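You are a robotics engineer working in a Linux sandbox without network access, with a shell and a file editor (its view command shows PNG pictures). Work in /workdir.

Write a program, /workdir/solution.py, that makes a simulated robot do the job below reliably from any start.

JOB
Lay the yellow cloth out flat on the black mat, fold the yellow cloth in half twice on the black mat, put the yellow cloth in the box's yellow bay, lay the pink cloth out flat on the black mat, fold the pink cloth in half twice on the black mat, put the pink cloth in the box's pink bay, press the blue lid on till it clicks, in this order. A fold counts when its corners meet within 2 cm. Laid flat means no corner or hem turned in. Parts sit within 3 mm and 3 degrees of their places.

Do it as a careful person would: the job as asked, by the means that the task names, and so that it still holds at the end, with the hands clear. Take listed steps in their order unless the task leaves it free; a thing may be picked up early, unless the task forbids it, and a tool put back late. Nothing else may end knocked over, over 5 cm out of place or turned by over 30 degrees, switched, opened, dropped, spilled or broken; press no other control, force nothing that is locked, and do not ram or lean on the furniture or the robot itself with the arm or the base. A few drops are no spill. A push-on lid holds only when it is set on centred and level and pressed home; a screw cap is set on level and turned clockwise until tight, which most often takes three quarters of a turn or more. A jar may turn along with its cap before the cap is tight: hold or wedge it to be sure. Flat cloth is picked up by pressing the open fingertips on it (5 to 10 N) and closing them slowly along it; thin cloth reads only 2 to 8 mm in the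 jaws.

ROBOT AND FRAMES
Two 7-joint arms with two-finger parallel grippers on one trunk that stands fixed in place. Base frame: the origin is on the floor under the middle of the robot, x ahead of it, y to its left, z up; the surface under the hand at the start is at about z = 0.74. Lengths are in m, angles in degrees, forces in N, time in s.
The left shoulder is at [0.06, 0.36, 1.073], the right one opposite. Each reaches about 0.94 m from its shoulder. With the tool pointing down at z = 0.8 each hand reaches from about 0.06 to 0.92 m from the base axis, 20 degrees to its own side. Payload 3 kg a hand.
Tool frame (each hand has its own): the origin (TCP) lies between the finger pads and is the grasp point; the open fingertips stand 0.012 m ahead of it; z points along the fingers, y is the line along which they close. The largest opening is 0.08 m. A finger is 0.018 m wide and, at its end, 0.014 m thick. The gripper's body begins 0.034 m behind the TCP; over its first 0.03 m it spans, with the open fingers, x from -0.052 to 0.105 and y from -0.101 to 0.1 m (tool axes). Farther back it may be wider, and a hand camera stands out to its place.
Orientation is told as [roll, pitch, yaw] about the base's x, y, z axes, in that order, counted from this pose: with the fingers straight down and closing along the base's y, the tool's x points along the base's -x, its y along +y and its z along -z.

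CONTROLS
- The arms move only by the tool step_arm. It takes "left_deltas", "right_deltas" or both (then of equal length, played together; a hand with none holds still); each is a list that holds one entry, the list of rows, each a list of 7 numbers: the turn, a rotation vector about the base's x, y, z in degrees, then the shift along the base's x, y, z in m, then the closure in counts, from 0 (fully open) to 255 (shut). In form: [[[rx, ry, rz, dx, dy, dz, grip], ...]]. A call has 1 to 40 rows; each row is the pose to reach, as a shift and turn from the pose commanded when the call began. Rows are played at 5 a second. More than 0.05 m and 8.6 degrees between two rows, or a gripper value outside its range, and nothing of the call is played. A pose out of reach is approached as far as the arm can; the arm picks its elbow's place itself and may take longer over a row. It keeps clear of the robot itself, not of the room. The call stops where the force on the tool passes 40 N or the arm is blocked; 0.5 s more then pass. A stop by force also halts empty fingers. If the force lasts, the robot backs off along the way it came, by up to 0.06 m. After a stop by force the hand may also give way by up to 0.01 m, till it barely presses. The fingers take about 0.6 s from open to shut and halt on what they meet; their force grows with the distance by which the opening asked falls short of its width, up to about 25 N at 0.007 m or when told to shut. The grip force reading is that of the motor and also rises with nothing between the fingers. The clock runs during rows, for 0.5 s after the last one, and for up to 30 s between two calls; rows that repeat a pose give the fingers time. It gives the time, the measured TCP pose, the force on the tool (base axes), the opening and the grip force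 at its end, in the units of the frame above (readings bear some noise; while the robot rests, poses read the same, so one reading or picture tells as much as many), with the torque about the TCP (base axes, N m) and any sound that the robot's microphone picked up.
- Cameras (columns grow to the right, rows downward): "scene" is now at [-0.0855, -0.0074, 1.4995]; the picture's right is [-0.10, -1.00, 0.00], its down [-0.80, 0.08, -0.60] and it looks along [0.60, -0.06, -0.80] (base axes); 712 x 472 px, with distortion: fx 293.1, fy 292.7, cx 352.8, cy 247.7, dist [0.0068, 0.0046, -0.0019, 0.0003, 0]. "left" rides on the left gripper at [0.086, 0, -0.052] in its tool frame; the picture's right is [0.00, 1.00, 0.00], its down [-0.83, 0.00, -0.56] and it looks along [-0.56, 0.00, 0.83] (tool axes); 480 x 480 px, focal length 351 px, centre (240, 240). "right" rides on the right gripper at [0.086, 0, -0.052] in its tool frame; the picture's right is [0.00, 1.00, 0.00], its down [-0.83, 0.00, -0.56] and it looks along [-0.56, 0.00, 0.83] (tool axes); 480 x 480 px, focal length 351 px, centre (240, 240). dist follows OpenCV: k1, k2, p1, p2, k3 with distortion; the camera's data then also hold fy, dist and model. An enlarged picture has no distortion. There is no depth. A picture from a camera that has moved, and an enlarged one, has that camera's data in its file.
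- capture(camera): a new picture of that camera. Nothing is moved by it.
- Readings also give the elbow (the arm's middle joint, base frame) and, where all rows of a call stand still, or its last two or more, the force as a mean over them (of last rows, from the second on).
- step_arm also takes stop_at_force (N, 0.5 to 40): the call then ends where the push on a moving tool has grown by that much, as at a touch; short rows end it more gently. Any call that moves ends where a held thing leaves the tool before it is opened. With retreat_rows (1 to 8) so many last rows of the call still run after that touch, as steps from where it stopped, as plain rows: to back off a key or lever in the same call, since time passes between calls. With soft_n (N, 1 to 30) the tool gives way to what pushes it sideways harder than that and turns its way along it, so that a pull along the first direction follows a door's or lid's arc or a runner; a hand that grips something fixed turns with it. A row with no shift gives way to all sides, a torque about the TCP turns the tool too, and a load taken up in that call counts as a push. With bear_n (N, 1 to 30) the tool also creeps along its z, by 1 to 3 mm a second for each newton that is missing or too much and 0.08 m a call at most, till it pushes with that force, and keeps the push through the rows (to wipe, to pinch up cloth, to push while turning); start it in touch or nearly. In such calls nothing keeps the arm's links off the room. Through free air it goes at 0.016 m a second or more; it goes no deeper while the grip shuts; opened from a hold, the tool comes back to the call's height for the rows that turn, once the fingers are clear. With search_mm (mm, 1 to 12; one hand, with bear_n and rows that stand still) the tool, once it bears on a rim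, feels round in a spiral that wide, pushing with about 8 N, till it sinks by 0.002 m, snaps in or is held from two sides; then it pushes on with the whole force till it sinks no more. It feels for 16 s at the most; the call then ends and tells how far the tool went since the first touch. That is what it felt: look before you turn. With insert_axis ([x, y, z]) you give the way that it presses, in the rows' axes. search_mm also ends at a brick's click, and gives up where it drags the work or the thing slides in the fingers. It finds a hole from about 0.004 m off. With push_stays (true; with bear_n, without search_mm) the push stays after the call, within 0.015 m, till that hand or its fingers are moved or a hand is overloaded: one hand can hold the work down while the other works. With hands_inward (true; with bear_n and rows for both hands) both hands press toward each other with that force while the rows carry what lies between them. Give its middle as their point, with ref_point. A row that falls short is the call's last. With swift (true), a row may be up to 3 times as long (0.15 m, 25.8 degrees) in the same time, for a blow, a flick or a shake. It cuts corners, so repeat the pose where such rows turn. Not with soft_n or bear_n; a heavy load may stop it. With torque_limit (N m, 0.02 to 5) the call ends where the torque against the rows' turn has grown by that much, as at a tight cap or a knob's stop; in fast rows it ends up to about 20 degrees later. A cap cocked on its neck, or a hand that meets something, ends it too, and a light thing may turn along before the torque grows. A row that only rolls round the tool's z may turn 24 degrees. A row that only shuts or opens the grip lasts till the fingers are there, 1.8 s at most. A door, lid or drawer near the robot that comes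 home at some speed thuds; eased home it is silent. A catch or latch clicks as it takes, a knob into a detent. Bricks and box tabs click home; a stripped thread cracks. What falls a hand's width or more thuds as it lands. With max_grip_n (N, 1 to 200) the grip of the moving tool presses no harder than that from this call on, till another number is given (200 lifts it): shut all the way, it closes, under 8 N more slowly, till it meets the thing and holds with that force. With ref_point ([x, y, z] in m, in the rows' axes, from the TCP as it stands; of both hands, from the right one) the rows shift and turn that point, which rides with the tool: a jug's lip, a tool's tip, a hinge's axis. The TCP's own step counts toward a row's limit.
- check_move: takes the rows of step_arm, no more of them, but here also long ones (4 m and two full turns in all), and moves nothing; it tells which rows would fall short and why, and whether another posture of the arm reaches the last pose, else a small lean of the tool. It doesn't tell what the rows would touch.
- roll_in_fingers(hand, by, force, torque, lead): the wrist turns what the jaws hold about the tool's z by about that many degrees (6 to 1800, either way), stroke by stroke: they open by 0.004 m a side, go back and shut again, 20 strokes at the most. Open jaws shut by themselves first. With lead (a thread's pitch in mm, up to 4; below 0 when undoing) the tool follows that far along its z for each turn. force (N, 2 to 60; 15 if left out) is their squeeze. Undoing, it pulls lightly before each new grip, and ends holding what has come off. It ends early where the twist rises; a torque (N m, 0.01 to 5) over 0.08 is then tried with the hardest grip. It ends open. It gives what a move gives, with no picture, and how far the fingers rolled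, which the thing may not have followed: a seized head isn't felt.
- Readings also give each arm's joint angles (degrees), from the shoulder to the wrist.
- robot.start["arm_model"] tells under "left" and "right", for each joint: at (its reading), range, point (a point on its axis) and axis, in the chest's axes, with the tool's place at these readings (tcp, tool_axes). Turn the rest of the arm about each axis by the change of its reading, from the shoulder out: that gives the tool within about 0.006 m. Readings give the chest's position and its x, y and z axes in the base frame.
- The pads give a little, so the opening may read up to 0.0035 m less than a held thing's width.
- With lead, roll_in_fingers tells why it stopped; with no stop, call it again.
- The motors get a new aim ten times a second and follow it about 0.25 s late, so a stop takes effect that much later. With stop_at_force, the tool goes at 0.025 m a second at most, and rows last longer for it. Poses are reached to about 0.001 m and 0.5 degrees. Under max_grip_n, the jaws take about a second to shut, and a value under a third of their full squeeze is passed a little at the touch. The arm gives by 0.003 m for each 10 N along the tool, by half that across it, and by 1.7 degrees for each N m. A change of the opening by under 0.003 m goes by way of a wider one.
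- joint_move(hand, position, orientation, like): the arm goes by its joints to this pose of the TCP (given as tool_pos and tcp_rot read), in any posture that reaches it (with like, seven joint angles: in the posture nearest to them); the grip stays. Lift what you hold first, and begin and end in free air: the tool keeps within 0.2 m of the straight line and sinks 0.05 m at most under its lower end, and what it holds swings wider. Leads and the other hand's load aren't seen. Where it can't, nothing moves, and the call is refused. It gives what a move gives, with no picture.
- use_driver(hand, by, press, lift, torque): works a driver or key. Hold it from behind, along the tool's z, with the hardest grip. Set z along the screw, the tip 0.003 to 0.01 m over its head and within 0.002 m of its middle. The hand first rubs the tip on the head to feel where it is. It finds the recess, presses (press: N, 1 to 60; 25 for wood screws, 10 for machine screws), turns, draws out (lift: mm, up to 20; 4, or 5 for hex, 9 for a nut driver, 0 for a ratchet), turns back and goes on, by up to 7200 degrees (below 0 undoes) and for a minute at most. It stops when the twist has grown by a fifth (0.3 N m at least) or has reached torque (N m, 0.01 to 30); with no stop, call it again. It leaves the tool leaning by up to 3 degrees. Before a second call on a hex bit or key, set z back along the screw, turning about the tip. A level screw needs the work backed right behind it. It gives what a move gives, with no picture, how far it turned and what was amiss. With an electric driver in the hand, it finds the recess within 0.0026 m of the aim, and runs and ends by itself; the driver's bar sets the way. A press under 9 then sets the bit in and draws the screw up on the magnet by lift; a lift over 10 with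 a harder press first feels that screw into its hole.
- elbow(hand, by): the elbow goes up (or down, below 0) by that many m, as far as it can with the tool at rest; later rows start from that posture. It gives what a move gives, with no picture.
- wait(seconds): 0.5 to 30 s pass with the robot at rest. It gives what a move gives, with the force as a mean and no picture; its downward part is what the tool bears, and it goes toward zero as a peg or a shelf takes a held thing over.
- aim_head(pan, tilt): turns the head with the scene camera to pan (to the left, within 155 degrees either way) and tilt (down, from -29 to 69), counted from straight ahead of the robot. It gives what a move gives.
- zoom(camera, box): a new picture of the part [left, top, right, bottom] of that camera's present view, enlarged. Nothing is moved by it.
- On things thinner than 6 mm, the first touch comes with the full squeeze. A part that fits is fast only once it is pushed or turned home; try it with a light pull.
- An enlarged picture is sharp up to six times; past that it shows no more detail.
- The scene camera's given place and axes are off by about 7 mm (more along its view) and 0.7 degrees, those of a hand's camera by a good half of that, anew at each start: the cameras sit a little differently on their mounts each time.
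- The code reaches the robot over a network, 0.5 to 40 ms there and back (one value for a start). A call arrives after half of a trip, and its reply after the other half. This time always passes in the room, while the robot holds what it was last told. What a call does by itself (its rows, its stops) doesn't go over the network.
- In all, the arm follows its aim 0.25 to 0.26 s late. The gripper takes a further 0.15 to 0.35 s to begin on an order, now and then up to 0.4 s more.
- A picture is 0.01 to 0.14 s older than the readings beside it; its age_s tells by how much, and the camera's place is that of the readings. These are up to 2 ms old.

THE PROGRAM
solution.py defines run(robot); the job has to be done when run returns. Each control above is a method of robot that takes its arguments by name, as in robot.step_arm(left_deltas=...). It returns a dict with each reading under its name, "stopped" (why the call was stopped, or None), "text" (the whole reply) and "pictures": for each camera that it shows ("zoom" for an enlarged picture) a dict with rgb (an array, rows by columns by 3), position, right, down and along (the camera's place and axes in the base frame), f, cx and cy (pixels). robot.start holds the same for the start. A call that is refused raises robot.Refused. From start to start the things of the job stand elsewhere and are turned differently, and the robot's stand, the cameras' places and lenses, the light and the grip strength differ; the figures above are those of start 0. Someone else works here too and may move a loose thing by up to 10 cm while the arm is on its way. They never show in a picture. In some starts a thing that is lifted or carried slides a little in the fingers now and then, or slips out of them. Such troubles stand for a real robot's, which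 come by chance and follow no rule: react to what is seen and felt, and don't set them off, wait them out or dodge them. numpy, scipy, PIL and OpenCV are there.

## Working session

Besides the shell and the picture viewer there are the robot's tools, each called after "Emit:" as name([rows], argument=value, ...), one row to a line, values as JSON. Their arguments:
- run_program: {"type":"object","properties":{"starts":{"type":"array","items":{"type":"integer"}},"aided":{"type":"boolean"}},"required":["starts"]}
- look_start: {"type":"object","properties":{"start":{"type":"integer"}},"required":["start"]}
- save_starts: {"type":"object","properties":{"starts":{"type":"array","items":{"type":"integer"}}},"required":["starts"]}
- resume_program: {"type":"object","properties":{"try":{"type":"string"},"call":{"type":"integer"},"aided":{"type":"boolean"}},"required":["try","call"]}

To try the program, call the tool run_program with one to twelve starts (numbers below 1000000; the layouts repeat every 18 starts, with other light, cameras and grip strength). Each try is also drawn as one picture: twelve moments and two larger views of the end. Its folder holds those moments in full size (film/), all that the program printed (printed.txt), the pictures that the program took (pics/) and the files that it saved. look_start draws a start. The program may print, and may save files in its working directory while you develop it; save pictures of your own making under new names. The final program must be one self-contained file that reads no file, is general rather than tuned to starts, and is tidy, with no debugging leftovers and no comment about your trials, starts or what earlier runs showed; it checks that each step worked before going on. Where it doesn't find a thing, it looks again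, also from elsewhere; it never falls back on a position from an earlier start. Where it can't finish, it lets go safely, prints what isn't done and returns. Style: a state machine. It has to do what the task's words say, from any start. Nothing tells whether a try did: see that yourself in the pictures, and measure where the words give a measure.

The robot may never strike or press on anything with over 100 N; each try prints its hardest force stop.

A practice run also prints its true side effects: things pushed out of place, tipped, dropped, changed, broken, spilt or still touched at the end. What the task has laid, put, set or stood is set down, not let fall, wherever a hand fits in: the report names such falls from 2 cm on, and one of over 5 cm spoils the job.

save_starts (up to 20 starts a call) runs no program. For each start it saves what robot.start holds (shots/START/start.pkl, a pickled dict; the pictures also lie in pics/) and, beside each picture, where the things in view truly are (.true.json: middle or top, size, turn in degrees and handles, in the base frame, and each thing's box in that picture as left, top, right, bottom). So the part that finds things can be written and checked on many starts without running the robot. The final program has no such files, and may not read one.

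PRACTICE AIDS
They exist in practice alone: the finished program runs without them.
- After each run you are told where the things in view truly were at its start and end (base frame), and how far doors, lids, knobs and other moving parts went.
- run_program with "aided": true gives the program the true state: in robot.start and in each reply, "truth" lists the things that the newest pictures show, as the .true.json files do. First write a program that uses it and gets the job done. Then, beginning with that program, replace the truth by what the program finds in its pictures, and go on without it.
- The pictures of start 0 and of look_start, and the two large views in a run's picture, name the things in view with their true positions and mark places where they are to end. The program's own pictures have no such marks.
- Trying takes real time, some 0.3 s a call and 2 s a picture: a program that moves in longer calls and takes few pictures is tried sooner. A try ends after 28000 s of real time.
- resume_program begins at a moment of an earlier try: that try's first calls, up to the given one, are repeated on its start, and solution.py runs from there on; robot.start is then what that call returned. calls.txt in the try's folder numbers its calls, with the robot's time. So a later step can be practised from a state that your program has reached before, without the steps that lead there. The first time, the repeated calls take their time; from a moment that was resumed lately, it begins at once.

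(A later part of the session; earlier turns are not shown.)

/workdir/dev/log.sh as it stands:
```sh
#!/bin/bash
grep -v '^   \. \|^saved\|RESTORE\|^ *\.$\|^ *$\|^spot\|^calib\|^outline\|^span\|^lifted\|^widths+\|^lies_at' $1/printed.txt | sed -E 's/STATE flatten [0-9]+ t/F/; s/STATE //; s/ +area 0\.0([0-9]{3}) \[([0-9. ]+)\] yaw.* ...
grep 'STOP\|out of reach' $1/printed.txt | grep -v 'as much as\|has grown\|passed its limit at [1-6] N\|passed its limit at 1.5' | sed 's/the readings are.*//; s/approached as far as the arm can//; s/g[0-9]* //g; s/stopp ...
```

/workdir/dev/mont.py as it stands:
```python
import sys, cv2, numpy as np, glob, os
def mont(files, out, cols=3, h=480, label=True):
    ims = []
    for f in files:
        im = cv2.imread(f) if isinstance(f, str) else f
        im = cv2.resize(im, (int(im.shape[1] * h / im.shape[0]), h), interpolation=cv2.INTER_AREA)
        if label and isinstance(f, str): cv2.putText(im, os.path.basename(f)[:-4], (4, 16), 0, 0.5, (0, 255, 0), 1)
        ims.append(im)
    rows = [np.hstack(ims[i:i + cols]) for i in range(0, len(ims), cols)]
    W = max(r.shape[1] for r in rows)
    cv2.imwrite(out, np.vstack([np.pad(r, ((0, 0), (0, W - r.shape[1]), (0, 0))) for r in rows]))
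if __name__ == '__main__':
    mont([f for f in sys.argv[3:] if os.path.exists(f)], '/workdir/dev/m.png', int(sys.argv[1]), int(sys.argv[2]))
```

```bash
cd /workdir/dev; ./log.sh ../runs/081_start19 70 9000 8; echo; ./log.sh ../runs/081_start25 70 9000 12; ls ../runs/081_start19 | tr '\n' ' '
```

```text
survey 1 t 0;begin_cloth 1 t 13;F 20; spread 2;w [106, 98];F 54;a128; pluck 3;w [89];F 84;a138; drag 4;w [26];F 111;a369; spread 5;w [3, 3];F 143;a535; slide 6;F 161;a655; f? 41 [0.2551, 0.2553, 0.2496, 0.2575] 31 [0.96, 0.95, 0.95, 0.96]; flat 7;fold_once 1 t 164;w [27, ];fold_once: the cloth's middle was not pinched up;F 188;a599; f? 74 [0.2545, 0.2247, 0.2575, 0.2355] 06 [0.86, 0.92, 0.95, 0.89]; slide 8;F 206;a658; f? 54 [0.2547, 0.2539, 0.2591, 0.2515] 3 [0.94, 0.97, 0.96, 0.86]; flat 9;fold_once 2 t 209;w [18, 28];check_strip 1 t 236;a322;fold_again 1 t 239;bared [08, 07] -0.6;bared [07, 01] 0.2;bared [07, 02] 0.5;bared [34, 29] 0.5;bared [63, 5] 1.1;fold_again: the strip's lower hem does not come free;check_strip 2 t 292;a311;fold_again 2 t 295;bared [103, 95] -;w [37, 21];cusp 771;check_packet 1 t 326;a160;stow 1 t 329;scooped 32;check_bay 1 t 354;bay 1.0 [np.float64(-15735014743712875)];begin_cloth 1 t 359;F 365; drag 16;w [];w [01];flatten: a pinch came up empty;F 392;a177; pluck 17;w [25];F 420;a339; spread 18;w [28, 33];F 451;a402; spread 19;w [26, 26];F 480;a579; f? 12 [0.2615, 0.215, 0.248, 0.2215] 119 [0.13, 0.96, 0.95, 7]; slide 20;F 498;a658; f? 35 [0.2547, 0.2562, 0.2539, 0.2565] 5 [0.94, 0.97, 0.96, 0.96]; flat 21;fold_once 1 t 501;w [25, 3];check_strip 1 t 525;a325;fold_again 1 t 528;bared [2, 29] -0.2;bared [69, 74] 0.3;w [48, 01];fold_again: the strip's lower layer was not pinched up;check_strip 2 t 564;a301;F 568; spread 23;w [25, 26];F 598;a415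; spread 24;w [28, 28];F 628;a583; f? 12 [0.2477, 0.2207, 0.2562, 0.2202] 132 [0.12, 0.96, 0.95, 5]; slide 25;F 647;a664; f? 46 [0.2525, 0.2578, 0.2592, 0.2549] 87 [0.96, 0.96, 0.96, 0.95]; flat 26;fold_once 2 t 650;w [26, ];fold_once: the cloth's middle was not pinched up;F 672;a621; f? 73 [0.2512, 0.2301, 0.2591, 0.2452] 88 [0.93, 0.96, 0.95, 0.94];ear stroke [0.6546, -574] 73; stroke 27;F 687;a627; f? 42 [0.2592, 0.2349, 0.259, 0.2455] 34 [0.93, 0.95, 0.95, 0.96]; slide 28;F 701;a670; f? 15 [0.2584, 0.2572, 0.2583, 0.2574] 28 [0.97, 0.96, 0.95, 0.95]; flat 29;fold_once 3 t 704;w [26, 27];check_strip 3 t 728;a324;fold_again 2 t 731;bared [11, 03] -0.5;bared [09, 04] -0.2;bared [06, 01] -0.6;bared [04, 03] -1.3;bared [02, 02] -1.1;fold_again: the strip's lower hem does not come free;check_strip 4 t 783;a281;F 786; spread 31;w [25, 29];F 815;a377; spread 32;w [28, 28];F 845;a588; f? 88 [0.2604, 0.2224, 0.2556, 0.2212] 47 [4, 0.96, 0.97, 0.33]; slide 33;F 862;a666; f? 26 [0.2553, 0.2566, 0.2573, 0.2559] 23 [0.95, 0.95, 0.96, 0.95]; flat 34;fold_once 4 t 865;w [27, 27];check_strip 5 t 890;a326;fold_again 3 t 893;bared [1, 06] -0.5;bared [75, 77] -0.5;w [4, ];fold_again: the strip's lower layer was not pinched up;check_strip 6 t 930;a290;F 935; spread 36;w [, 25];w [];flatten: a pinch came up empty;F 968;a293; spread 37;flatten: a pose was out of reach;F 984;a294; spread 38;w [26, 28];F 1017;a437; spread 39;w [27, 29];F 1048;a596; f? 92 [0.261, 0.2209, 0.2538, 0.2213] 32 [0.16, 0.95, 0.92, 0.63]; slide 40;F 1065;a667; f? 27 [0.2545, 0.256, 0.2574, 0.2563] 24 [0.96, 0.96, 0.95, 0.96]; flat 41;fold_once 5 t 1068;fold_once: a pose was out of reach;F 1078;a668; f? 26 [0.2546, 0.2557, 0.2584, 0.2569] 16 [0.94, 0.97, 0.95, 0.96]; flat 42;fold_once 6 t 1080;fold_once: a pose was out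 of reach;F 1088;a668; f? 29 [0.2541, 0.2555, 0.2581, 0.2565] 23 [0.95, 0.96, 0.94, 0.96]; flat 43;fold_once 7 t 1089;w [28, 27];check_strip 7 t 1113;a328;fold_again 4 t 1116;bared [05, 09] ;bared [04, 04] ;bared [02, 06] 0.5;bared [01, 12] 3.8;bared [03, 08] 4.9;fold_again: the strip's lower hem does not come free;check_strip 8 t 1166;a297;F 1169; spread 45;w [28, 27];F 1201;a351; spread 46;w [27, 31];F 1230;a590; f? 87 [0.2612, 0.2229, 0.2545, 0.2187] 22 [4, 0.95, 0.95, 0.36]; slide 47;F 1248;a668; f? 26 [0.2556, 0.2571, 0.2579, 0.2552] 12 [0.95, 0.95, 0.94, 0.95]; flat 48;fold_once 8 t 1251;w [27, 28];check_strip 9 t 1278;a322;fold_again 5 t 1281;bared [14, 14] -;bared [74, 76] -0.2;w [5, 108];cusp 0.1312;check_packet 1 t 1323;MISHAP sim time cap;

   . t=181.6 r512 L [0.543, 0.186, 0.768] [-1, 0, -92] F[0, 0, 0] w0.0027 R [0.534, -0.047, 0.769] [0, 0, 88] F[0, 0, 1] w0.0000  STOP: row 3 (right hand): the held thinleft the tool; the commanded pose is now the measured one
   . t=945.1 r2668 L [0.439, 0.105, 0.794] [0, 0, -38] F[0, 0, 0] w0.0381 R [0.614, -0.028, 0.778] [0, 0, 142] F[0, 0, 0] w0.0375   left hand out of reach, : row 2 (row 2: the arm would meet the other arm; short by 0.018 m and 0.0
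   . t=954.5 r2701 L [0.44, 0.105, 0.784] [0, 0, -38] F[0, 0, 0] w0.0000 R [0.614, -0.028, 0.769] [0, 0, 142] F[0, 0, 1] w0.0025   left hand out of reach, : row 1 (row 1: the arm would meet the other arm; short by 0.013 m and 0.0 
   . t=956.4 r2709 L [0.44, 0.105, 0.784] [0, 0, -38] F[-1, 0, 0] w0.0460 R [0.614, -0.028, 0.769] [0, 0, 142] F[0, 0, 0] w0.0025   left hand out of reach, : row 1 (row 1: the arm would meet the other arm; short by 0.012 m and 0.0
   . t=981.5 r2776 L [0.426, 0.13, 0.859] [0, 0, -36] F[-1, 0, 0] w0.0377 R [0.564, 0.009, 0.827] [0, 0, 144] F[0, 0, 0] w0.0382 {'swift': True}  left hand out of reach, : row 12 (row 12: the arm would meet the other arm; short by
flatten: a pose was out of reach
   . t=1076.3 r3074 L [0.553, 0.19, 0.938] [-14, 18, -42] F[-1, -1, 0] w0.0369 R [0.547, -0.048, 0.912] [11, 14, 52] F[0, 0, 1] w0.0374 {'swift': True}  left hand out of reach, : row 4 (row 4: the arm would meet the other arm; sho
fold_once: a pose was out of reach

survey 1 t 0;begin_cloth 1 t 13;F 20; drag 2;w [104];F 45;a181; spread 3;w [107, 35];F 77;a222; spread 4;w [34, 25];F 106;a272; spread 5;w [3, 25];F 139;a558; f? 159 [0.2384, 0.2258, 0.2388, 0.2162] 273 [0.74, 7, 5, 0.92]; slide 6;F 155;a632; f? 64 [0.241, 0.2494, 0.2498, 0.2527] 47 [0.93, 0.32, 0.96, 0.95]; slide 7;F 170;a639; f? 108 [0.242, 0.2543, 0.2515, 0.2564] 45 [0.95, 0.49, 0.97, 0.96]; slide 8;F 186;a644; f? 145 [0.2547, 0.2552, 0.2543, 0.2576] 58 [0.95, 0.86, 0.96, 0.96]; spread 9;w [27, 25];F 216;a564; f? 75 [0.2516, 0.2111, 0.2574, 0.2201] 167 [4, 0.93, 0.96, 0.54]; slide 10;F 234;a661; f? 44 [0.2512, 0.2546, 0.2585, 0.2538] 51 [0.95, 0.95, 0.96, 0.92]; flat 11;fold_once 1 t 237;w [29, 27];check_strip 1 t 264;a322;fold_again 1 t 267;bared [12, 12] 0.4;bared [8, 57] 0.9;bared [82, 77] -0.4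;w [28, 35];cusp 604;check_packet 1 t 311;a178;F 315; drag 13;w [34];F 341;a150; drag 14;w [94];F 368;a232; spread 15;w [45, 26];F 398;a226; spread 16;w [6, 104];F 432;a220; spread 17;w [114, 102];F 468;a166; pluck 18;w [79];F 496;a286; spread 19;w [38, 27];F 525;a184; spread 20;w [35, 48];F 561;a202; drag 21;w [3];F 590;a346; spread 22;flatten: a pose was out of reach;F 603;a347; spread 23;w [31, 29];F 634;a333; spread 24;w [81, 105];F 670;a315; spread 25;w [23, 32];F 701;a323; spread 26;flatten: stopped in row 11 (left hand): the arm was blocked (arm near ;F 714;a328; spread 27;w [32, 108];F 749;a309; spread 28;w [23, 27];F 781;flatten: a pose was out of reach;F 786;a328; spread 29;flatten: stopped in row 11 (left hand): the arm was blocked (arm near ;F 797;a332; spread 30;w [28, 28];F 831;a540; slide 31;F 848;a553; f? 238 [0.2421, 0.2091, 0.2541, 0.2259] 168 [7, 0.13, 0.88, 0.5]; slide 32;F 865;a625; f? 175 [0.2477, 0.2366, 0.2566, 0.2558] 156 [1, 0.92, 0.96, 0.94];ear stroke [0.6936, 0.1952] 63; stroke 33;F 881;a640; f? 138 [0.2363, 0.2496, 0.253, 0.2513] 13 [2, 0.93, 0.95, 0.95];ear splay [0.7035, 0.2042] 96; splay 34;F 899;a642; f? 122 [0.2381, 0.2507, 0.2535, 0.2515] 05 [2, 0.93, 0.95, 0.95];ear sweep [0.7044, 0.2041] 99; sweep 35;F 915;a631; f? 353 [0.2516, 0.2098, 0.2544, 0.2497] 178 [6, 0.89, 0.96, 0.95]; slide 36;F 933;a658; f? 129 [0.237, 0.2544, 0.2583, 0.2577] 47 [0.7, 0.95, 0.96, 0.96];ear cross-stroke [0.6659, 0.2367] 142; cross-stroke 37;F 951;a648; f? 126 [0.2404, 0.2516, 0.2568, 0.254] 36 [6, 0.91, 0.97, 0.95]; spread 38;w [26, 28];F 981;a566; f? 95 [0.2408, 0.2175, 0.2606, 0.2197] 5 [0.26, 2, 6, 0.95]; slide 39;flatten: a pose was out of reach;F 994;a565; f? 9 [0.2416, 0.2175, 0.2596, 0.2196] 64 [0.26, 1, 6, 0.95]; spread 40;w [3, 25];F 1021;a583; f?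 99 [0.2621, 0.218, 0.2542, 0.2203] 23 [0.56, 0.96, 0.96, 4]; slide 41;F 1040;a667; f? 38 [0.2514, 0.2558, 0.2586, 0.2557] 26 [0.87, 0.96, 0.97, 0.96]; flat 42;fold_once 2 t 1043;w [29, 25];check_strip 2 t 1069;a324;fold_again 2 t 1073;bared [07, 03] -1.0;bared [86, 81] -1.1;w [35, 4];cusp 0.1062;check_packet 2 t 1109;a176;F 1113; drag 44;w [35];F 1138;a218; pluck 45;w [8];F 1167;a145; drag 46;w [28];F 1195;a340; spread 47;w [115, 27];F 1227;a295; spread 48;w [67, 109];F 1260;a271; spread 49;w [3, 102];F 1294;a319; spread 50;flatten: a pose was out of reach;F 1308;MISHAP sim time cap;

   . t=511.3 r1564 L [0.638, 0.179, 0.754] [0, 0, -128] F[0, 0, 1] w0.0034 R [0.474, -0.031, 0.756] [0, 0, 52] F[0, 0, 1] w0.0027 {'bear_n': 5, 'max_grip_n': 9.0} STOP: row 1 (left hand):  at 40 N (
   . t=601.2 r1820 L [0.449, 0.074, 0.847] [0, 0, -53] F[0, 1, 0] w0.0378 R [0.5, -0.083, 0.828] [0, 0, 107] F[-1, -1, 0] w0.0383 {'swift': True}  left hand out of reach, : row 10 (row 10: the arm would meet the other arm; short b
flatten: a pose was out of reach
   . t=617.6 r1853 L [0.634, 0.18, 0.754] [0, 0, -116] F[0, 0, 1] w0.0292 R [0.49, -0.072, 0.756] [0, 0, 63] F[0, 0, 2] w0.0087 {'bear_n': 5, 'max_grip_n': 9.0} STOP: row 1 (left hand):  at 40 N (
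   . t=685.2 r2059 L [0.591, 0.212, 0.754] [0, 0, -127] F[0, 0, 3] w0.0399 R [0.392, -0.037, 0.754] [0, 0, 53] F[-1, 1, 0] w0.0330 {'bear_n': 5, 'max_grip_n': 9.0} STOP: row 1 (left hand):  at 40 N (
   . t=687.0 r2067 L [0.592, 0.212, 0.754] [0, 0, -127] F[0, 0, 1] w0.0168 R [0.393, -0.037, 0.754] [0, 0, 53] F[-2, -3, 9] w0.0026 {'bear_n': 5, 'max_grip_n': 9.0} STOP: row 1 (right hand):  at 40 N (
   . t=712.6 r2155 L [0.619, 0.255, 0.868] [-1, 0, -133] F[1, 0, -1] w0.0387 R [0.458, 0.054, 0.87] [0, 0, 48] F[2, -1, -1] w0.0381 {'swift': True} STOP: row 11 (left hand): the arm was blocked (arm near the other arm); the comman
   . t=730.3 r2196 L [0.472, 0.114, 0.757] [1, 0, -46] F[1, 1, 2] w0.0262 R [0.612, -0.055, 0.754] [0, 0, 134] F[0, 0, 0] w0.0520 {'bear_n': 5, 'max_grip_n': 9.0} STOP: row 1 (right hand):  at 40 N (
   . t=765.2 r2324 L [0.591, 0.21, 0.754] [0, 0, -126] F[0, 0, 1] w0.0403 R [0.397, -0.036, 0.754] [0, 0, 94] F[0, -1, -1] w0.0326 {'bear_n': 5, 'max_grip_n': 9.0} STOP: row 1 (left hand):  at 40 N (
   . t=766.6 r2331 L [0.59, 0.21, 0.754] [0, 0, -126] F[0, 0, 0] w0.0177 R [0.397, -0.037, 0.754] [0, 0, 94] F[-1, 0, 1] w0.0031 {'bear_n': 5, 'max_grip_n': 9.0} STOP: row 1 (right hand):  at 40 N (
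   . t=784.0 r2403 L [0.58, 0.222, 0.943] [-6, 17, -42] F[1, 0, -1] w0.0801 R [0.58, -0.048, 0.95] [8, 23, 58] F[0, 0, 0] w0.0800 {'swift': True}  left hand out of reach, : row 5 (row 5: the arm would meet the other arm; short by 
flatten: a pose was out of reach
01_box.pkl 02_sight.pkl 02_spread.jpg 03_pluck.jpg 03_sight.pkl 04_drag.jpg 04_sight.pkl 05_sight.pkl 05_spread.jpg 06_sight.pkl 06_slide.jpg 07_flat.jpg 07_sight.pkl 08_sight.pkl 08_slide.jpg 09_flat.jpg 09_sight.pkl 10_hem01.jpg 10_hem02.jpg 10_hem03.jpg 10_hem04.jpg 10_hem05.jpg 10_sight.pkl 10_strip.jpg 11_hangl.jpg 11_hangr.jpg 11_hem06.jpg 11_own07l.jpg 11_own08r.jpg 11_sight.pkl 11_strip.jpg 12_corner.jpg 12_packet.jpg 12_sight.pkl 13_box.pkl 13_own09r.jpg 14_box.pkl 15_bay.jpg 15_inbay.pkl 16_drag.jpg 16_sight.pkl 17_pluck.jpg 17_sight.pkl 18_sight.pkl 18_spread.jpg 19_sight.pkl 19_spread.jpg 20_sight.pkl 20_slide.jpg 21_flat.jpg 21_sight.pkl 22_hem10.jpg 22_hem11.jpg 22_own12l.jpg 22_own13r.jpg 22_sight.pkl 22_strip.jpg 23_sight.pkl 23_spread.jpg 23_strip.jpg 24_sight.pkl 24_spread.jpg 25_sight.pkl 25_slide.jpg 26_flat.jpg 26_sight.pkl 27_sight.pkl 27_stroke.jpg 28_sight.pkl 28_slide.jpg 29_flat.jpg 29_sight.pkl 30_hem14.jpg 30_hem15.jpg 30_hem16.jpg 30_hem17.jpg 30_hem18.jpg 30_sight.pkl 30_strip.jpg 31_sight.pkl 31_spread.jpg 31_strip.jpg 32_sight.pkl 32_spread.jpg 33_sight.pkl 33_slide.jpg 34_flat.jpg 34_sight.pkl 35_hem19.jpg 35_hem20.jpg 35_own21l.jpg 35_own22r.jpg 35_sight.pkl 35_strip.jpg 36_sight.pkl 36_spread.jpg 36_strip.jpg 37_sight.pkl 37_spread.jpg 38_sight.pkl 38_spread.jpg 39_sight.pkl 39_spread.jpg 40_sight.pkl 40_slide.jpg 41_flat.jpg 41_sight.pkl 42_flat.jpg 42_sight.pkl 43_flat.jpg 43_sight.pkl 44_hem23.jpg 44_hem24.jpg 44_hem25.jpg 44_hem26.jpg 44_hem27.jpg 44_sight.pkl 44_strip.jpg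 45_sight.pkl 45_spread.jpg 45_strip.jpg 46_sight.pkl 46_spread.jpg 47_sight.pkl 47_slide.jpg 48_flat.jpg 48_sight.pkl 49_hangl.jpg 49_hangr.jpg 49_hem28.jpg 49_hem29.jpg 49_own30l.jpg 49_own31r.jpg 49_sight.pkl 49_strip.jpg calls.txt film film.png pics printed.txt solution.py 
```

```bash
cd /workdir/dev; rm -f m.png; d=../runs/081_start19; python3 mont.py 6 330 $d/10_strip.jpg $d/11_strip.jpg $d/11_own07l.jpg $d/11_own08r.jpg $d/12_packet.jpg $d/12_corner.jpg $d/15_bay.jpg $d/22_strip.jpg $d/22_own12l.jpg $d/22_own13r.jpg $d/23_strip.jpg $d/30_strip.jpg $d/31_strip.jpg $d/35_strip.jpg $d/35_own21l.jpg $d/35_own22r.jpg $d/36_strip.jpg $d/44_strip.jpg $d/45_strip.jpg $d/49_strip.jpg $d/49_own30l.jpg $d/49_own31r.jpg $d/49_hangl.jpg $d/49_hangr.jpg
```

```text
(no output)
```

View /workdir/dev/m.png

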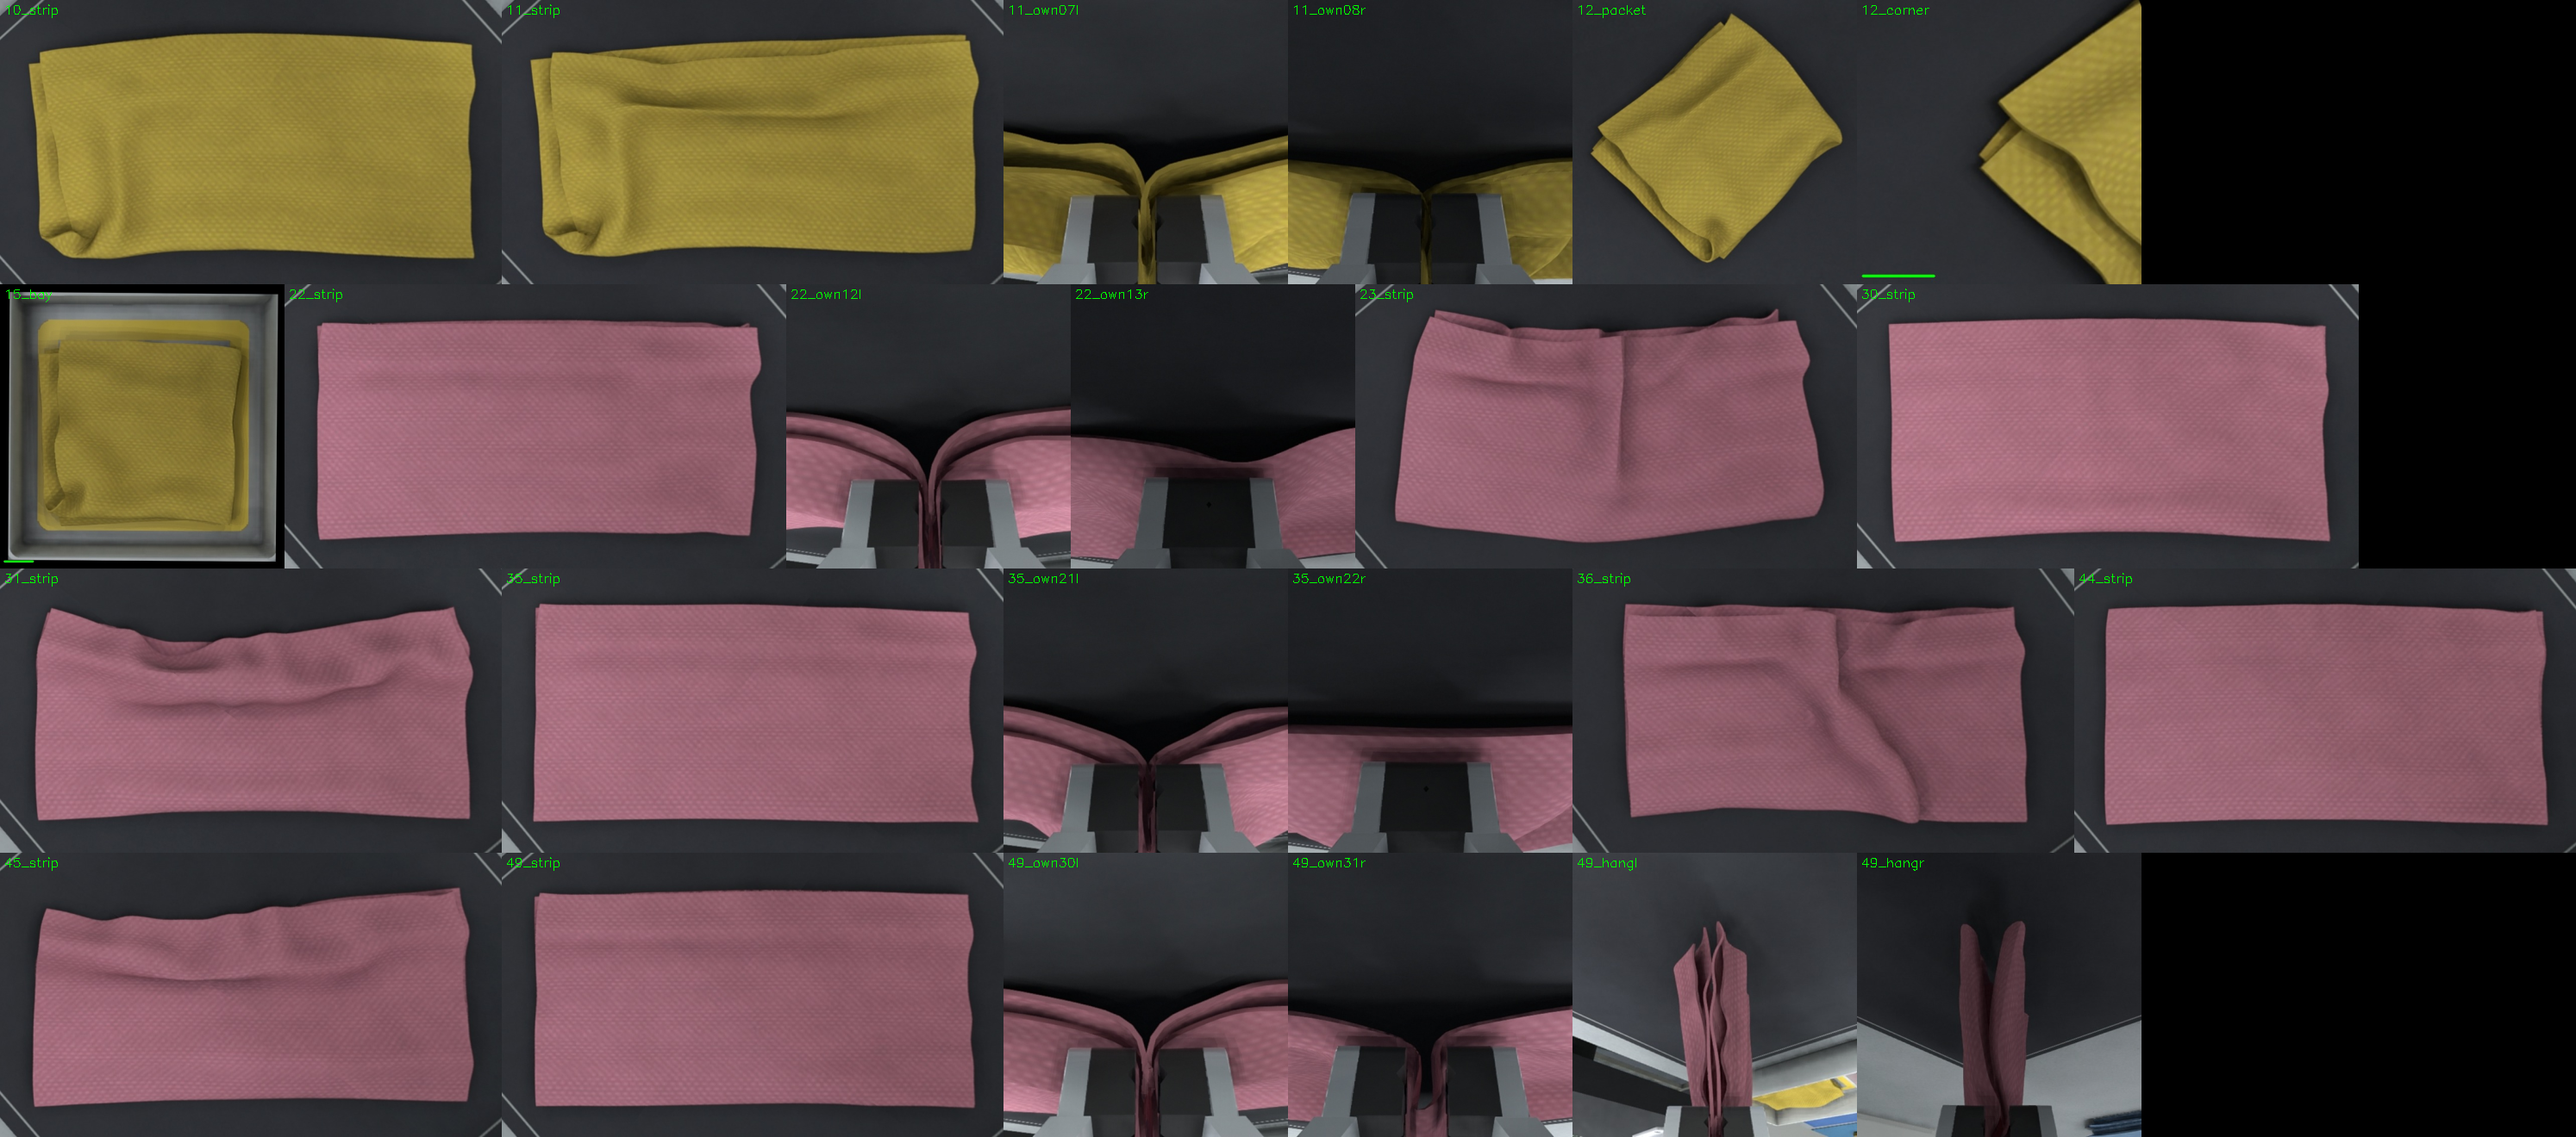

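```bash
cd /workdir/dev; rm -f m.png; d=../runs/081_start25; ls $d | grep -v 'pkl\|spread\|slide' | tr '\n' ' '; python3 mont.py 6 330 $d/11_strip.jpg $d/12_strip.jpg $d/12_own*.jpg $d/12_hang*.jpg $d/13_packet.jpg $d/43_strip.jpg $d/43_own*.jpg $d/43_hang*.jpg $d/44_packet.jpg $d/12_hem*.jpg $d/43_hem*.jpg 2>&1 | tail -1; ls e*.py | tr '\n' ' '; ls old | tr '\n' ' '
```

```text
02_drag.jpg 11_flat.jpg 12_hangl.jpg 12_hangr.jpg 12_hem01.jpg 12_hem02.jpg 12_hem03.jpg 12_own04l.jpg 12_own05r.jpg 12_strip.jpg 13_drag.jpg 13_packet.jpg 14_drag.jpg 18_pluck.jpg 21_drag.jpg 33_stroke.jpg 34_splay.jpg 35_sweep.jpg 37_cross-stroke.jpg 42_flat.jpg 43_hangl.jpg 43_hangr.jpg 43_hem06.jpg 43_hem07.jpg 43_own08l.jpg 43_own09r.jpg 43_strip.jpg 44_drag.jpg 44_packet.jpg 45_pluck.jpg 46_drag.jpg calls.txt film film.png pics printed.txt solution.py e30.py e31.py e32.py e33.py e34.py e35.py e36.py e37.py e38.py e39.py e40.py e41.py e42.py e43.py e44.py e45.py e1.py e10.py e11.py e12.py e13.py e14.py e15.py e16.py e17.py e2.py e20.py e21.py e22.py e23.py e24.py e25.py e26.py e27.py e28.py e29.py e3.py e4.py e5.py e6.py e7.py e8.py e9.py m0.png m1.png m2.png old_p2.txt p4_old.txt p5_v2.py p5_v3.py p8_v1.py t1.py t2.py t3.py t4.py t5.py t6.py t7.py t8.py v1 x1.py x2.py x3.py xf.py xh.py xlib.py xs.py xt.py xw.py 
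```

```bash
cd /workdir/dev; rm -f m.png; d=../runs/081_start25; e=../runs/081_start19; python3 mont.py 6 330 $d/12_strip.jpg $d/12_own*.jpg $d/12_hang*.jpg $d/13_packet.jpg $d/43_strip.jpg $d/43_own*.jpg $d/43_hang*.jpg $d/44_packet.jpg  $e/30_hem14.jpg $e/30_hem15.jpg $e/30_hem16.jpg $e/35_hem19.jpg $e/35_hem20.jpg $e/44_hem23.jpg 2>&1 | tail -1; for f in old/e2[0-9].py e3*.py e4*.py; do echo "== $f: $(grep -v '^$' $f | head -3 | cut -c1-160 | tr '\n' '|')"; done
```

```text
== old/e20.py: def run(robot):|    w = Handler(robot); survey(w); mat = w.table.mat|    colour, other = ("yellow", "pink") if round(mat.centre[0] * 20 - 0.9) % 4 == 0 else ("pink", "yellow")|
== old/e21.py: def landing(w, s, way, back, lean, slide, pics):|    arms, table = w.arms, w.table|    cs = s.corners|
== old/e22.py: def slide(w, spots, shifts, yaws, push=3, gap=0.0):|    arms = w.arms|    poses = {h: pose(spots[h], PINCH_Z, yaws[h]) for h in spots}|
== old/e23.py: def run(robot):|    w = Handler(robot); restore(w, STATE); arms = w.arms|    s = flatten(w, "pink", None); way = 1|
== old/e24.py: def middle_ends(s):|    r = Rectangle.around(s.edge, -40); cs = [min(s.tips, key=lambda t: dist(t.xy, c)).xy for c in r.corners()]|    return mid_hem(s, cs[0], cs[1]), mid_hem(s, cs[2], cs[3])|
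== old/e25.py: def run(robot):|    w = Handler(robot); restore(w, STATE); arms = w.arms|    w.scene = w.eyes.capture("scene")|
== old/e26.py: def run(robot):|    w = Handler(robot); restore(w, STATE); arms = w.arms; h = "right"|    s = look(w, "pink"); strip(w, s, "a")|
== old/e27.py: def run(robot):|    w = Handler(robot); restore(w, STATE); arms = w.arms|    s = quick(w, "pink")|
== old/e28.py: def over(w, shape, z, height=0.36):|    c = shape.centre|    p = aimed([min(c[0], 0.66), c[1], z + height], [*c, z], wrap(shape.yaw, 180))|
== old/e29.py: def run(robot):|    w = Handler(robot); arms = w.arms; h = "right"; arms.gap[h] = 0.0|    def show():|
== e30.py: def run(robot):|    job, w = resume(robot, S1, ["pink"])|    job.look(); print(job.fold_once()); print(job.fold_again())|
== e31.py: def stow2(w, sight, colour, path, film=(), reach=0.028, step=0.02):|    arms, box, h = w.arms, w.table.box, "right"|    packet = Rectangle.around(sight.edge, SECOND_FOLD_YAW)|
== e32.py: def run(robot):|    job, w = resume(robot, S1, ["pink"])|    s = job.look(); w.stow(s, "yellow"); bay = bay_of(w.table.box, "yellow").centre|
== e33.py: def run(robot):|    job, w = resume(robot, S1, ["pink"]); arms = w.arms|    s = job.look()|
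== e34.py: def run(robot):|    job, w = resume(robot, S1, ["pink"])|    job.look(); print(job.fold_again())|
== e35.py: def run(robot):|    job, w = resume(robot, S1, ["pink"]); arms = w.arms|    pair = Pair({h: Grip(arms.aim[h][:2]) for h in HANDS}, lean=22)|
== e36.py: def run(robot):|    job, w = resume(robot, S1, ["pink"]); arms = w.arms|    for h in HANDS: arms.gap[h] = FOLD_GAP|
== e37.py: def run(robot):|    job, w = resume(robot, S1, ["pink"]); arms = w.arms|    for h in HANDS: arms.gap[h] = FOLD_GAP|
== e38.py: def gather(w, p, gap, push, grip=25, h="left", undo=True):|    arms = w.arms|    arms.set_gap({h: gap}, max_grip_n=200)|
== e39.py: def run(robot):|    job, w = resume(robot, S1, ["pink"]); arms = w.arms; h = "left"|    s = job.look()|
== e40.py: def run(robot):|    job, w = resume(robot, S1, ["pink"]); arms = w.arms|    variants = [(0.034, 5, 9), (0.034, 9, 16), (0.034, 5, 200), (0.056, 5, 9)]|
== e41.py: def run(robot):|    job, w = resume(robot, S1, ["pink"]); k = variant()|    hem, inward = strip_frame(job)|
== e42.py: def run(robot):|    job, w = resume(robot, S4, ["yellow"]); CAP[0] = 400|    job.run("flatten")|
== e43.py: def run(robot):|    global SPINE_INSET|    job, w = resume(robot, S1, ["pink"]); k = variant()|
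== e44.py: def run(robot):|    global SCOOP_REACH, SCOOP_LEAN|    job, w = resume(robot, S1, ["yellow"]); k = variant()|
== e45.py: def run(robot):|    job, w = resume(robot, S22, ["yellow"]); k = variant(); arms = w.arms|    s, c, depth, out = ear_pic(job, np.array([0.77, 0.2]))|
```

View /workdir/dev/m.png

```text
read_image /workdir/dev/m.png failed: ret.returncode=1, ret.stderr=b'convert: the picture is 4710x990 pixels; each side may be at most 4096\n'
```

```bash
cd /workdir/dev; python3 -c "
import cv2; im=cv2.imread('m.png'); cv2.imwrite('m.png', cv2.resize(im,None,fx=0.55,fy=0.55,interpolation=cv2.INTER_AREA))"; cat mont.py; cat e38.py e39.py e41.py xt.py xh.py
```

```text
import sys, cv2, numpy as np, glob, os
def mont(files, out, cols=3, h=480, label=True):
    ims = []
    for f in files:
        im = cv2.imread(f) if isinstance(f, str) else f
        im = cv2.resize(im, (int(im.shape[1] * h / im.shape[0]), h), interpolation=cv2.INTER_AREA)
        if label and isinstance(f, str): cv2.putText(im, os.path.basename(f)[:-4], (4, 16), 0, 0.5, (0, 255, 0), 1)
        ims.append(im)
    rows = [np.hstack(ims[i:i + cols]) for i in range(0, len(ims), cols)]
    W = max(r.shape[1] for r in rows)
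    cv2.imwrite(out, np.vstack([np.pad(r, ((0, 0), (0, W - r.shape[1]), (0, 0))) for r in rows]))
if __name__ == '__main__':
    mont([f for f in sys.argv[3:] if os.path.exists(f)], '/workdir/dev/m.png', int(sys.argv[1]), int(sys.argv[2]))
def gather(w, p, gap, push, grip=25, h="left", undo=True):
    arms = w.arms
    arms.set_gap({h: gap}, max_grip_n=200)
    w.go_to({h: above(p, 0.04)}) if arms.aim[h][2] > 0.83 else None
    w.set_fingertips({h: p}, push)
    z0, f0 = arms.aim[h][2], arms.force(h)[2]
    for _ in range(3):
        if arms.play({h: [arms.aim[h]]}, {h: [0.0]}, bear_n=push, max_grip_n=grip): break
    print("T", gap, push, "z %.4f f %.0f -> z %.4f f %.0f" % (z0, f0, arms.aim[h][2], arms.force(h)[2]), "w", arms.width(h), arms.reply[h + "_grip_force"]); trace("own", w, h)
    if undo:
        for _ in range(3):
            if arms.play({h: [arms.aim[h]]}, {h: [gap]}, bear_n=min(push, 6), max_grip_n=grip): break
        arms.move({h: drawn_back(arms.aim[h], 0.03)})
def run(robot):
    job, w = resume(robot, S1, ["pink"]); arms = w.arms
    s = job.look()
    hem, spine = s.side_middles(FIRST_FOLD_YAW - 90); inward = unit(spine - hem); along = perp(inward)
    for k, (inset, lean, gap, push) in enumerate(((0.010, 0, 0.034, 10), (0.010, 0, 0.034, 18), (0.010, 0, 0.034, 28), (0.002, 0, 0.034, 10), (0.002, 0, 0.034, 20), (0.0055, 22, 0.034, 10), (0.0055, 22, 0.034, 20), (0.0, 0, 0.05, 10))):
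        off = along * (-0.06, 0.0, 0.06)[k % 3]
        pair = Pair({"left": Grip(hem + inward * inset + off), "right": Grip(spine + off)}, lean=lean)
        gather(w, pair.pinches()["left"], gap, push, grip=200)
    trace("shape", "strip", job.look())
def run(robot):
    job, w = resume(robot, S1, ["pink"]); arms = w.arms; h = "left"
    s = job.look()
    hem, spine = s.side_middles(FIRST_FOLD_YAW - 90); inward = unit(spine - hem); along = perp(inward)
    hem = w.bare_lower_hem("pink", hem, inward)
    def pic():
        v = w.eyes.zoom(h, [80, 190, 400, 510 - 30][:3] + [480]); _W[0] += 1
        v = w.eyes.zoom(h, [70, 140, 410, 480]); _write("%02d_w%02d" % (_N[0], _W[0]), v.rgb[180:330])
    for inset in (0.005, 0.008, 0.011, -0.006):
        p = Pair({"left": Grip(hem + inward * inset - 0.003 * along), "right": Grip(spine)}, lean=22).pinches()["left"]
        if inset == 0.005: w.hover({h: p}, 0.05)
        arms.move({h: [above(p, d) for d in (0.02, 0.01, 0.005)]}, rest=2)
        try:
            for k in range(3):
                arms.play({h: [arms.aim[h]] * 3}, bear_n=5, insert_axis=[0, 0, -1])
                if arms.force(h)[2] > 2: break
        except robot.Refused as e:
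            print(e); w.set_fingertips({h: p})
        m = arms.measured(h); print(inset, "z", m[2], "in %.4f" % ((m[:2] - p[:2]) @ inward), "F", arms.force(h), "lever %.0f" % (1000 * lever(w, h))); pic()
        arms.move({h: arms.shifted(h, dz=0.02)})
def run(robot):
    job, w = resume(robot, S1, ["pink"]); k = variant()
    hem, inward = strip_frame(job)
    upper, square, bared = see_hem(w, "pink", hem, inward)
    p = hem_pose(upper, square, 0.003, 22)
    hem_trial(w, p, 0.066, 5, [(0, 0.054), (0, 0.042), (0, 0.03), (0, 0.0)])

S1 = {'error': {'scene': [0.00363, -0.00203, -0.00473, 0.00492, -0.01028, -0.00313], 'left': [0.00041, 0.00279, 0.00433, -0.00357, -0.00256, 0.0067], 'right': [-0.00196, 0.0035, -0.00182, -0.00126, 0.0037, -0.00985]}, 'mat': [0.544, 0.0705, 0.31], 'box': [0.555, -0.205, 0.0]}
S0 = {'error': {'scene': [-0.0063, -0.00619, -0.00329, 0.01815, 0.00926, 0.01978], 'left': [-0.00043, -0.00214, 0.00124, -0.00494, -0.00038, -0.00154], 'right': [-0.0039, -0.0004, 0.00313, -0.00106, 0.00121, 0.0051]}, 'mat': [0.4454, 0.0194, -0.48], 'box': [0.455, -0.254, -0.49]}
S4 = {'error': {'scene': [0.00132, -0.00994, -0.00424, -0.0001, -0.00843, -0.00048], 'left': [0.00081, 0.00146, -6e-05, -0.00612, 0.00415, -0.00239], 'right': [-0.00317, -0.0028, 0.00219, 0.00191, 0.00336, 0.0007]}, 'mat': [0.6454, 0.069, 0.14], 'box': [0.655, -0.2058, 0.13]}
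_W = [0]
def resume(robot, state, cloths):
    job = Job(robot); w = job.worker
    w.eyes.error = {k: np.array(v) for k, v in state["error"].items()}
    w.table = Table(Rectangle(state["mat"][:2], state["mat"][2], (MAT_SIZE, MAT_SIZE)), Rectangle(state["box"][:2], state["box"][2], BOX_SIZE))
    job.cloths = list(cloths)
    return job, w
def own(w, h, n=""):
    _W[0] += 1; _write("%02d_w%02d%s" % (_N[0], _W[0], n), w.eyes.capture(h).rgb)
def near_view(w, target, z=0.76, half=0.1):
    if not hasattr(w, "scene"): w.scene = w.eyes.capture("scene")
    _W[0] += 1; _write("%02d_w%02d" % (_N[0], _W[0]), w.eyes.zoom_on(w.scene, with_height(Rectangle(target, 0, (2 * half, 2 * half)).corners(), z)).rgb)
def side_view(w, c, az, h="left", elev=25, d=0.2, half=0.075, z=0.748):
    eye = np.array([*(c + direction(az) * d * math.cos(math.radians(elev))), z + d * math.sin(math.radians(elev))])
    w.pictures_from({h: aimed(eye, [*c, z], wrap(az + 180, 360, -SIDE[h] * 45))})
    v = w.eyes.capture(h); v = w.eyes.zoom_on(v, with_height(np.array([c + perp(direction(az)) * half, c - perp(direction(az)) * half]), z))
    _W[0] += 1; _write("%02d_w%02d" % (_N[0], _W[0]), v.rgb[::-1, ::-1][120:360])
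def tips_pic(w, n=""):
    _W[0] += 1; _write("%02d_w%02d%s" % (_N[0], _W[0], n), w.eyes.zoom("left", [150, 270, 330, 450]).rgb[:330])
def land(w, job, lean=22, back=0.10, tilt=0, views=True):
    arms = w.arms
    pair = Pair({h: Grip(arms.aim[h][:2]) for h in HANDS}, lean=lean)
    half = CLOTH_SIZE / 2; yaw = SECOND_FOLD_YAW; forward = direction(yaw); centre = w.table.mat.centre + [0.01, 0.0]
    w.carry([pair.at(pair.centre, pair.yaw, half + 0.015)], step=0.03); own(w, "left"); print("hang", [arms.width(h) for h in HANDS])
    start = centre - forward * (half / 2 + back)
    w.carry(pair.swing(start, yaw, (half + 0.015,) * 2)[1:], rest=3)
    w.carry([{h: leaned(p, -forward, tilt) for h, p in pair.at(centre + forward * (half / 2 - a), yaw, z).items()} for a, z in ((0.055, 0.03), (0.02, 0.018), (0.006, 0.008))], step=0.025)
    own(w, "left")
    arms.set_gap({h: 0.03 for h in HANDS}); own(w, "left")
    arms.move({h: [arms.shifted(h, *(forward * 0.012), 0.012), arms.shifted(h, *(forward * 0.02), 0.08)] for h in HANDS})
    s = job.look(); trace("shape", "packet", s); print("call", w.arms.reply["time_s"])
    r = Rectangle.around(s.edge, SECOND_FOLD_YAW)
    if views: side_view(w, r.at([0, 0.06]), 45)
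S22 = {'error': {'scene': [0.00276, -0.00661, 0.00235, 0.00537, -0.01363, -0.00023], 'left': [-0.00129, -0.00264, -0.00228, 0.00718, 0.00467, 0.0002], 'right': [0.00151, 0.00296, 0.00188, -0.00629, 0.0021, 0.00442]}, 'mat': [0.6464, 0.0703, -0.04], 'box': [0.6562, -0.2044, -0.02]}
S18 = {'error': {'scene': [0.00395, -0.00605, 0.00611, 0.0057, 0.00589, 0.00324], 'left': [0.00132, -0.00105, -0.00889, -0.00033, -0.00198, 0.00732], 'right': [-0.00033, 0.00215, 0.00392, -0.00254, 0.00328, 0.00505]}, 'mat': [0.4444, 0.0204, -0.15], 'box': [0.4543, -0.2541, -0.18]}
def variant():
    k = int(open("/workdir/dev/variant.txt").read()); open("/workdir/dev/variant.txt", "w").write(str(k + 1)); print("VARIANT", k); return k
def wide_pic(w):
    _O[0] += 1; cv2.imwrite("%02d_own%02d.jpg" % (_N[0], _O[0]), w.eyes.zoom("left", [90, 170, 390, 470]).rgb[60:400, :, ::-1])
def see_hem(w, colour, hem, inward):
    yaw = wrap(heading(inward), about=-90)
    whole = w.pictures_from({"left": aimed([*(hem - inward * 0.04), MAT_Z + 0.17], [*hem, MAT_Z], yaw)})[0]
    close = w.eyes.zoom_on(whole, with_height(Rectangle(hem, yaw, (0.06, 0.09)).corners(), MAT_Z))
    upper, square, bared = bared_hem(close, colour, hem, inward); print("bared %.4f" % bared, round(wrap(heading(square) - yaw), 1))
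    return upper, square, bared
def hem_pose(upper, square, back, lean):
    return leaned(pose(upper - square * back, PINCH_Z + 0.008 * math.sin(math.radians(lean)), wrap(heading(square), about=-90)), square, lean)
def hem_trial(w, p, gap, push, strokes, grip=200, undo=True):
    arms = w.arms; h = "left"
    arms.set_gap({h: gap}, max_grip_n=200)
    if arms.aim[h][2] > 0.83: w.go_to({h: above(p, 0.075)})
    w.set_fingertips({h: rolled(p, strokes[0][0])}, push)
    roll = strokes[0][0]
    for r, g in strokes:
        if r != roll:
            arms.play({h: [rolled(arms.aim[h], r - roll)] * 3}, bear_n=push); roll = r
        lv = lever(w, h)
        for _ in range(3):
            if arms.play({h: [arms.aim[h]]}, {h: [g]}, bear_n=push, max_grip_n=grip): break
        print("  stroke", r, g, "lever %.3f" % lv, "w", arms.width(h), arms.force(h).round()); wide_pic(w)
    arms.move({h: arms.shifted(h, dz=0.015)}, rest=2); print("  lifted", arms.width(h)); wide_pic(w)
    if undo:
        arms.move({h: above(p, 0.005)}); w.touch_down([h])
        for _ in range(3):
            if arms.play({h: [arms.aim[h]]}, {h: [gap]}, bear_n=5, max_grip_n=200): break
        arms.move({h: drawn_back(arms.aim[h], 0.03)}); wide_pic(w)
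def strip_frame(job):
    sight = job.look(); hem, spine = sight.side_middles(FIRST_FOLD_YAW - 90); inward = unit(spine - hem)
    return hem - BEND_ALLOWANCE * perp(inward), inward
def ear_pic(job, c0, n=""):
    s = job.look(); c, depth = s.missing_corner(); print("EAR", n, c.round(3), round(depth, 4), is_flat(s))
    c0 = min(s.rectangle.corners(), key=lambda q: dist(q, c0)); out = unit(c0 - s.centre); _W[0] += 1
    _write("%02d_w%02d%s" % (_N[0], _W[0], n), s.views[1].from_above(Grid(c0 - out * 0.06, 0.07, 0.0004), MAT_Z + 0.003))
    return s, c, depth, unit(c - s.centre)
def rub(w, h, a, b, push=4, lean=0, turn=0):
    go = unit(b - a); yaw = wrap(heading(go) + turn, 180, -SIDE[h] * 45)
    w.slide(*({h: trailing(p, yaw, go, lean)} for p in (a, b)), push=push)
```

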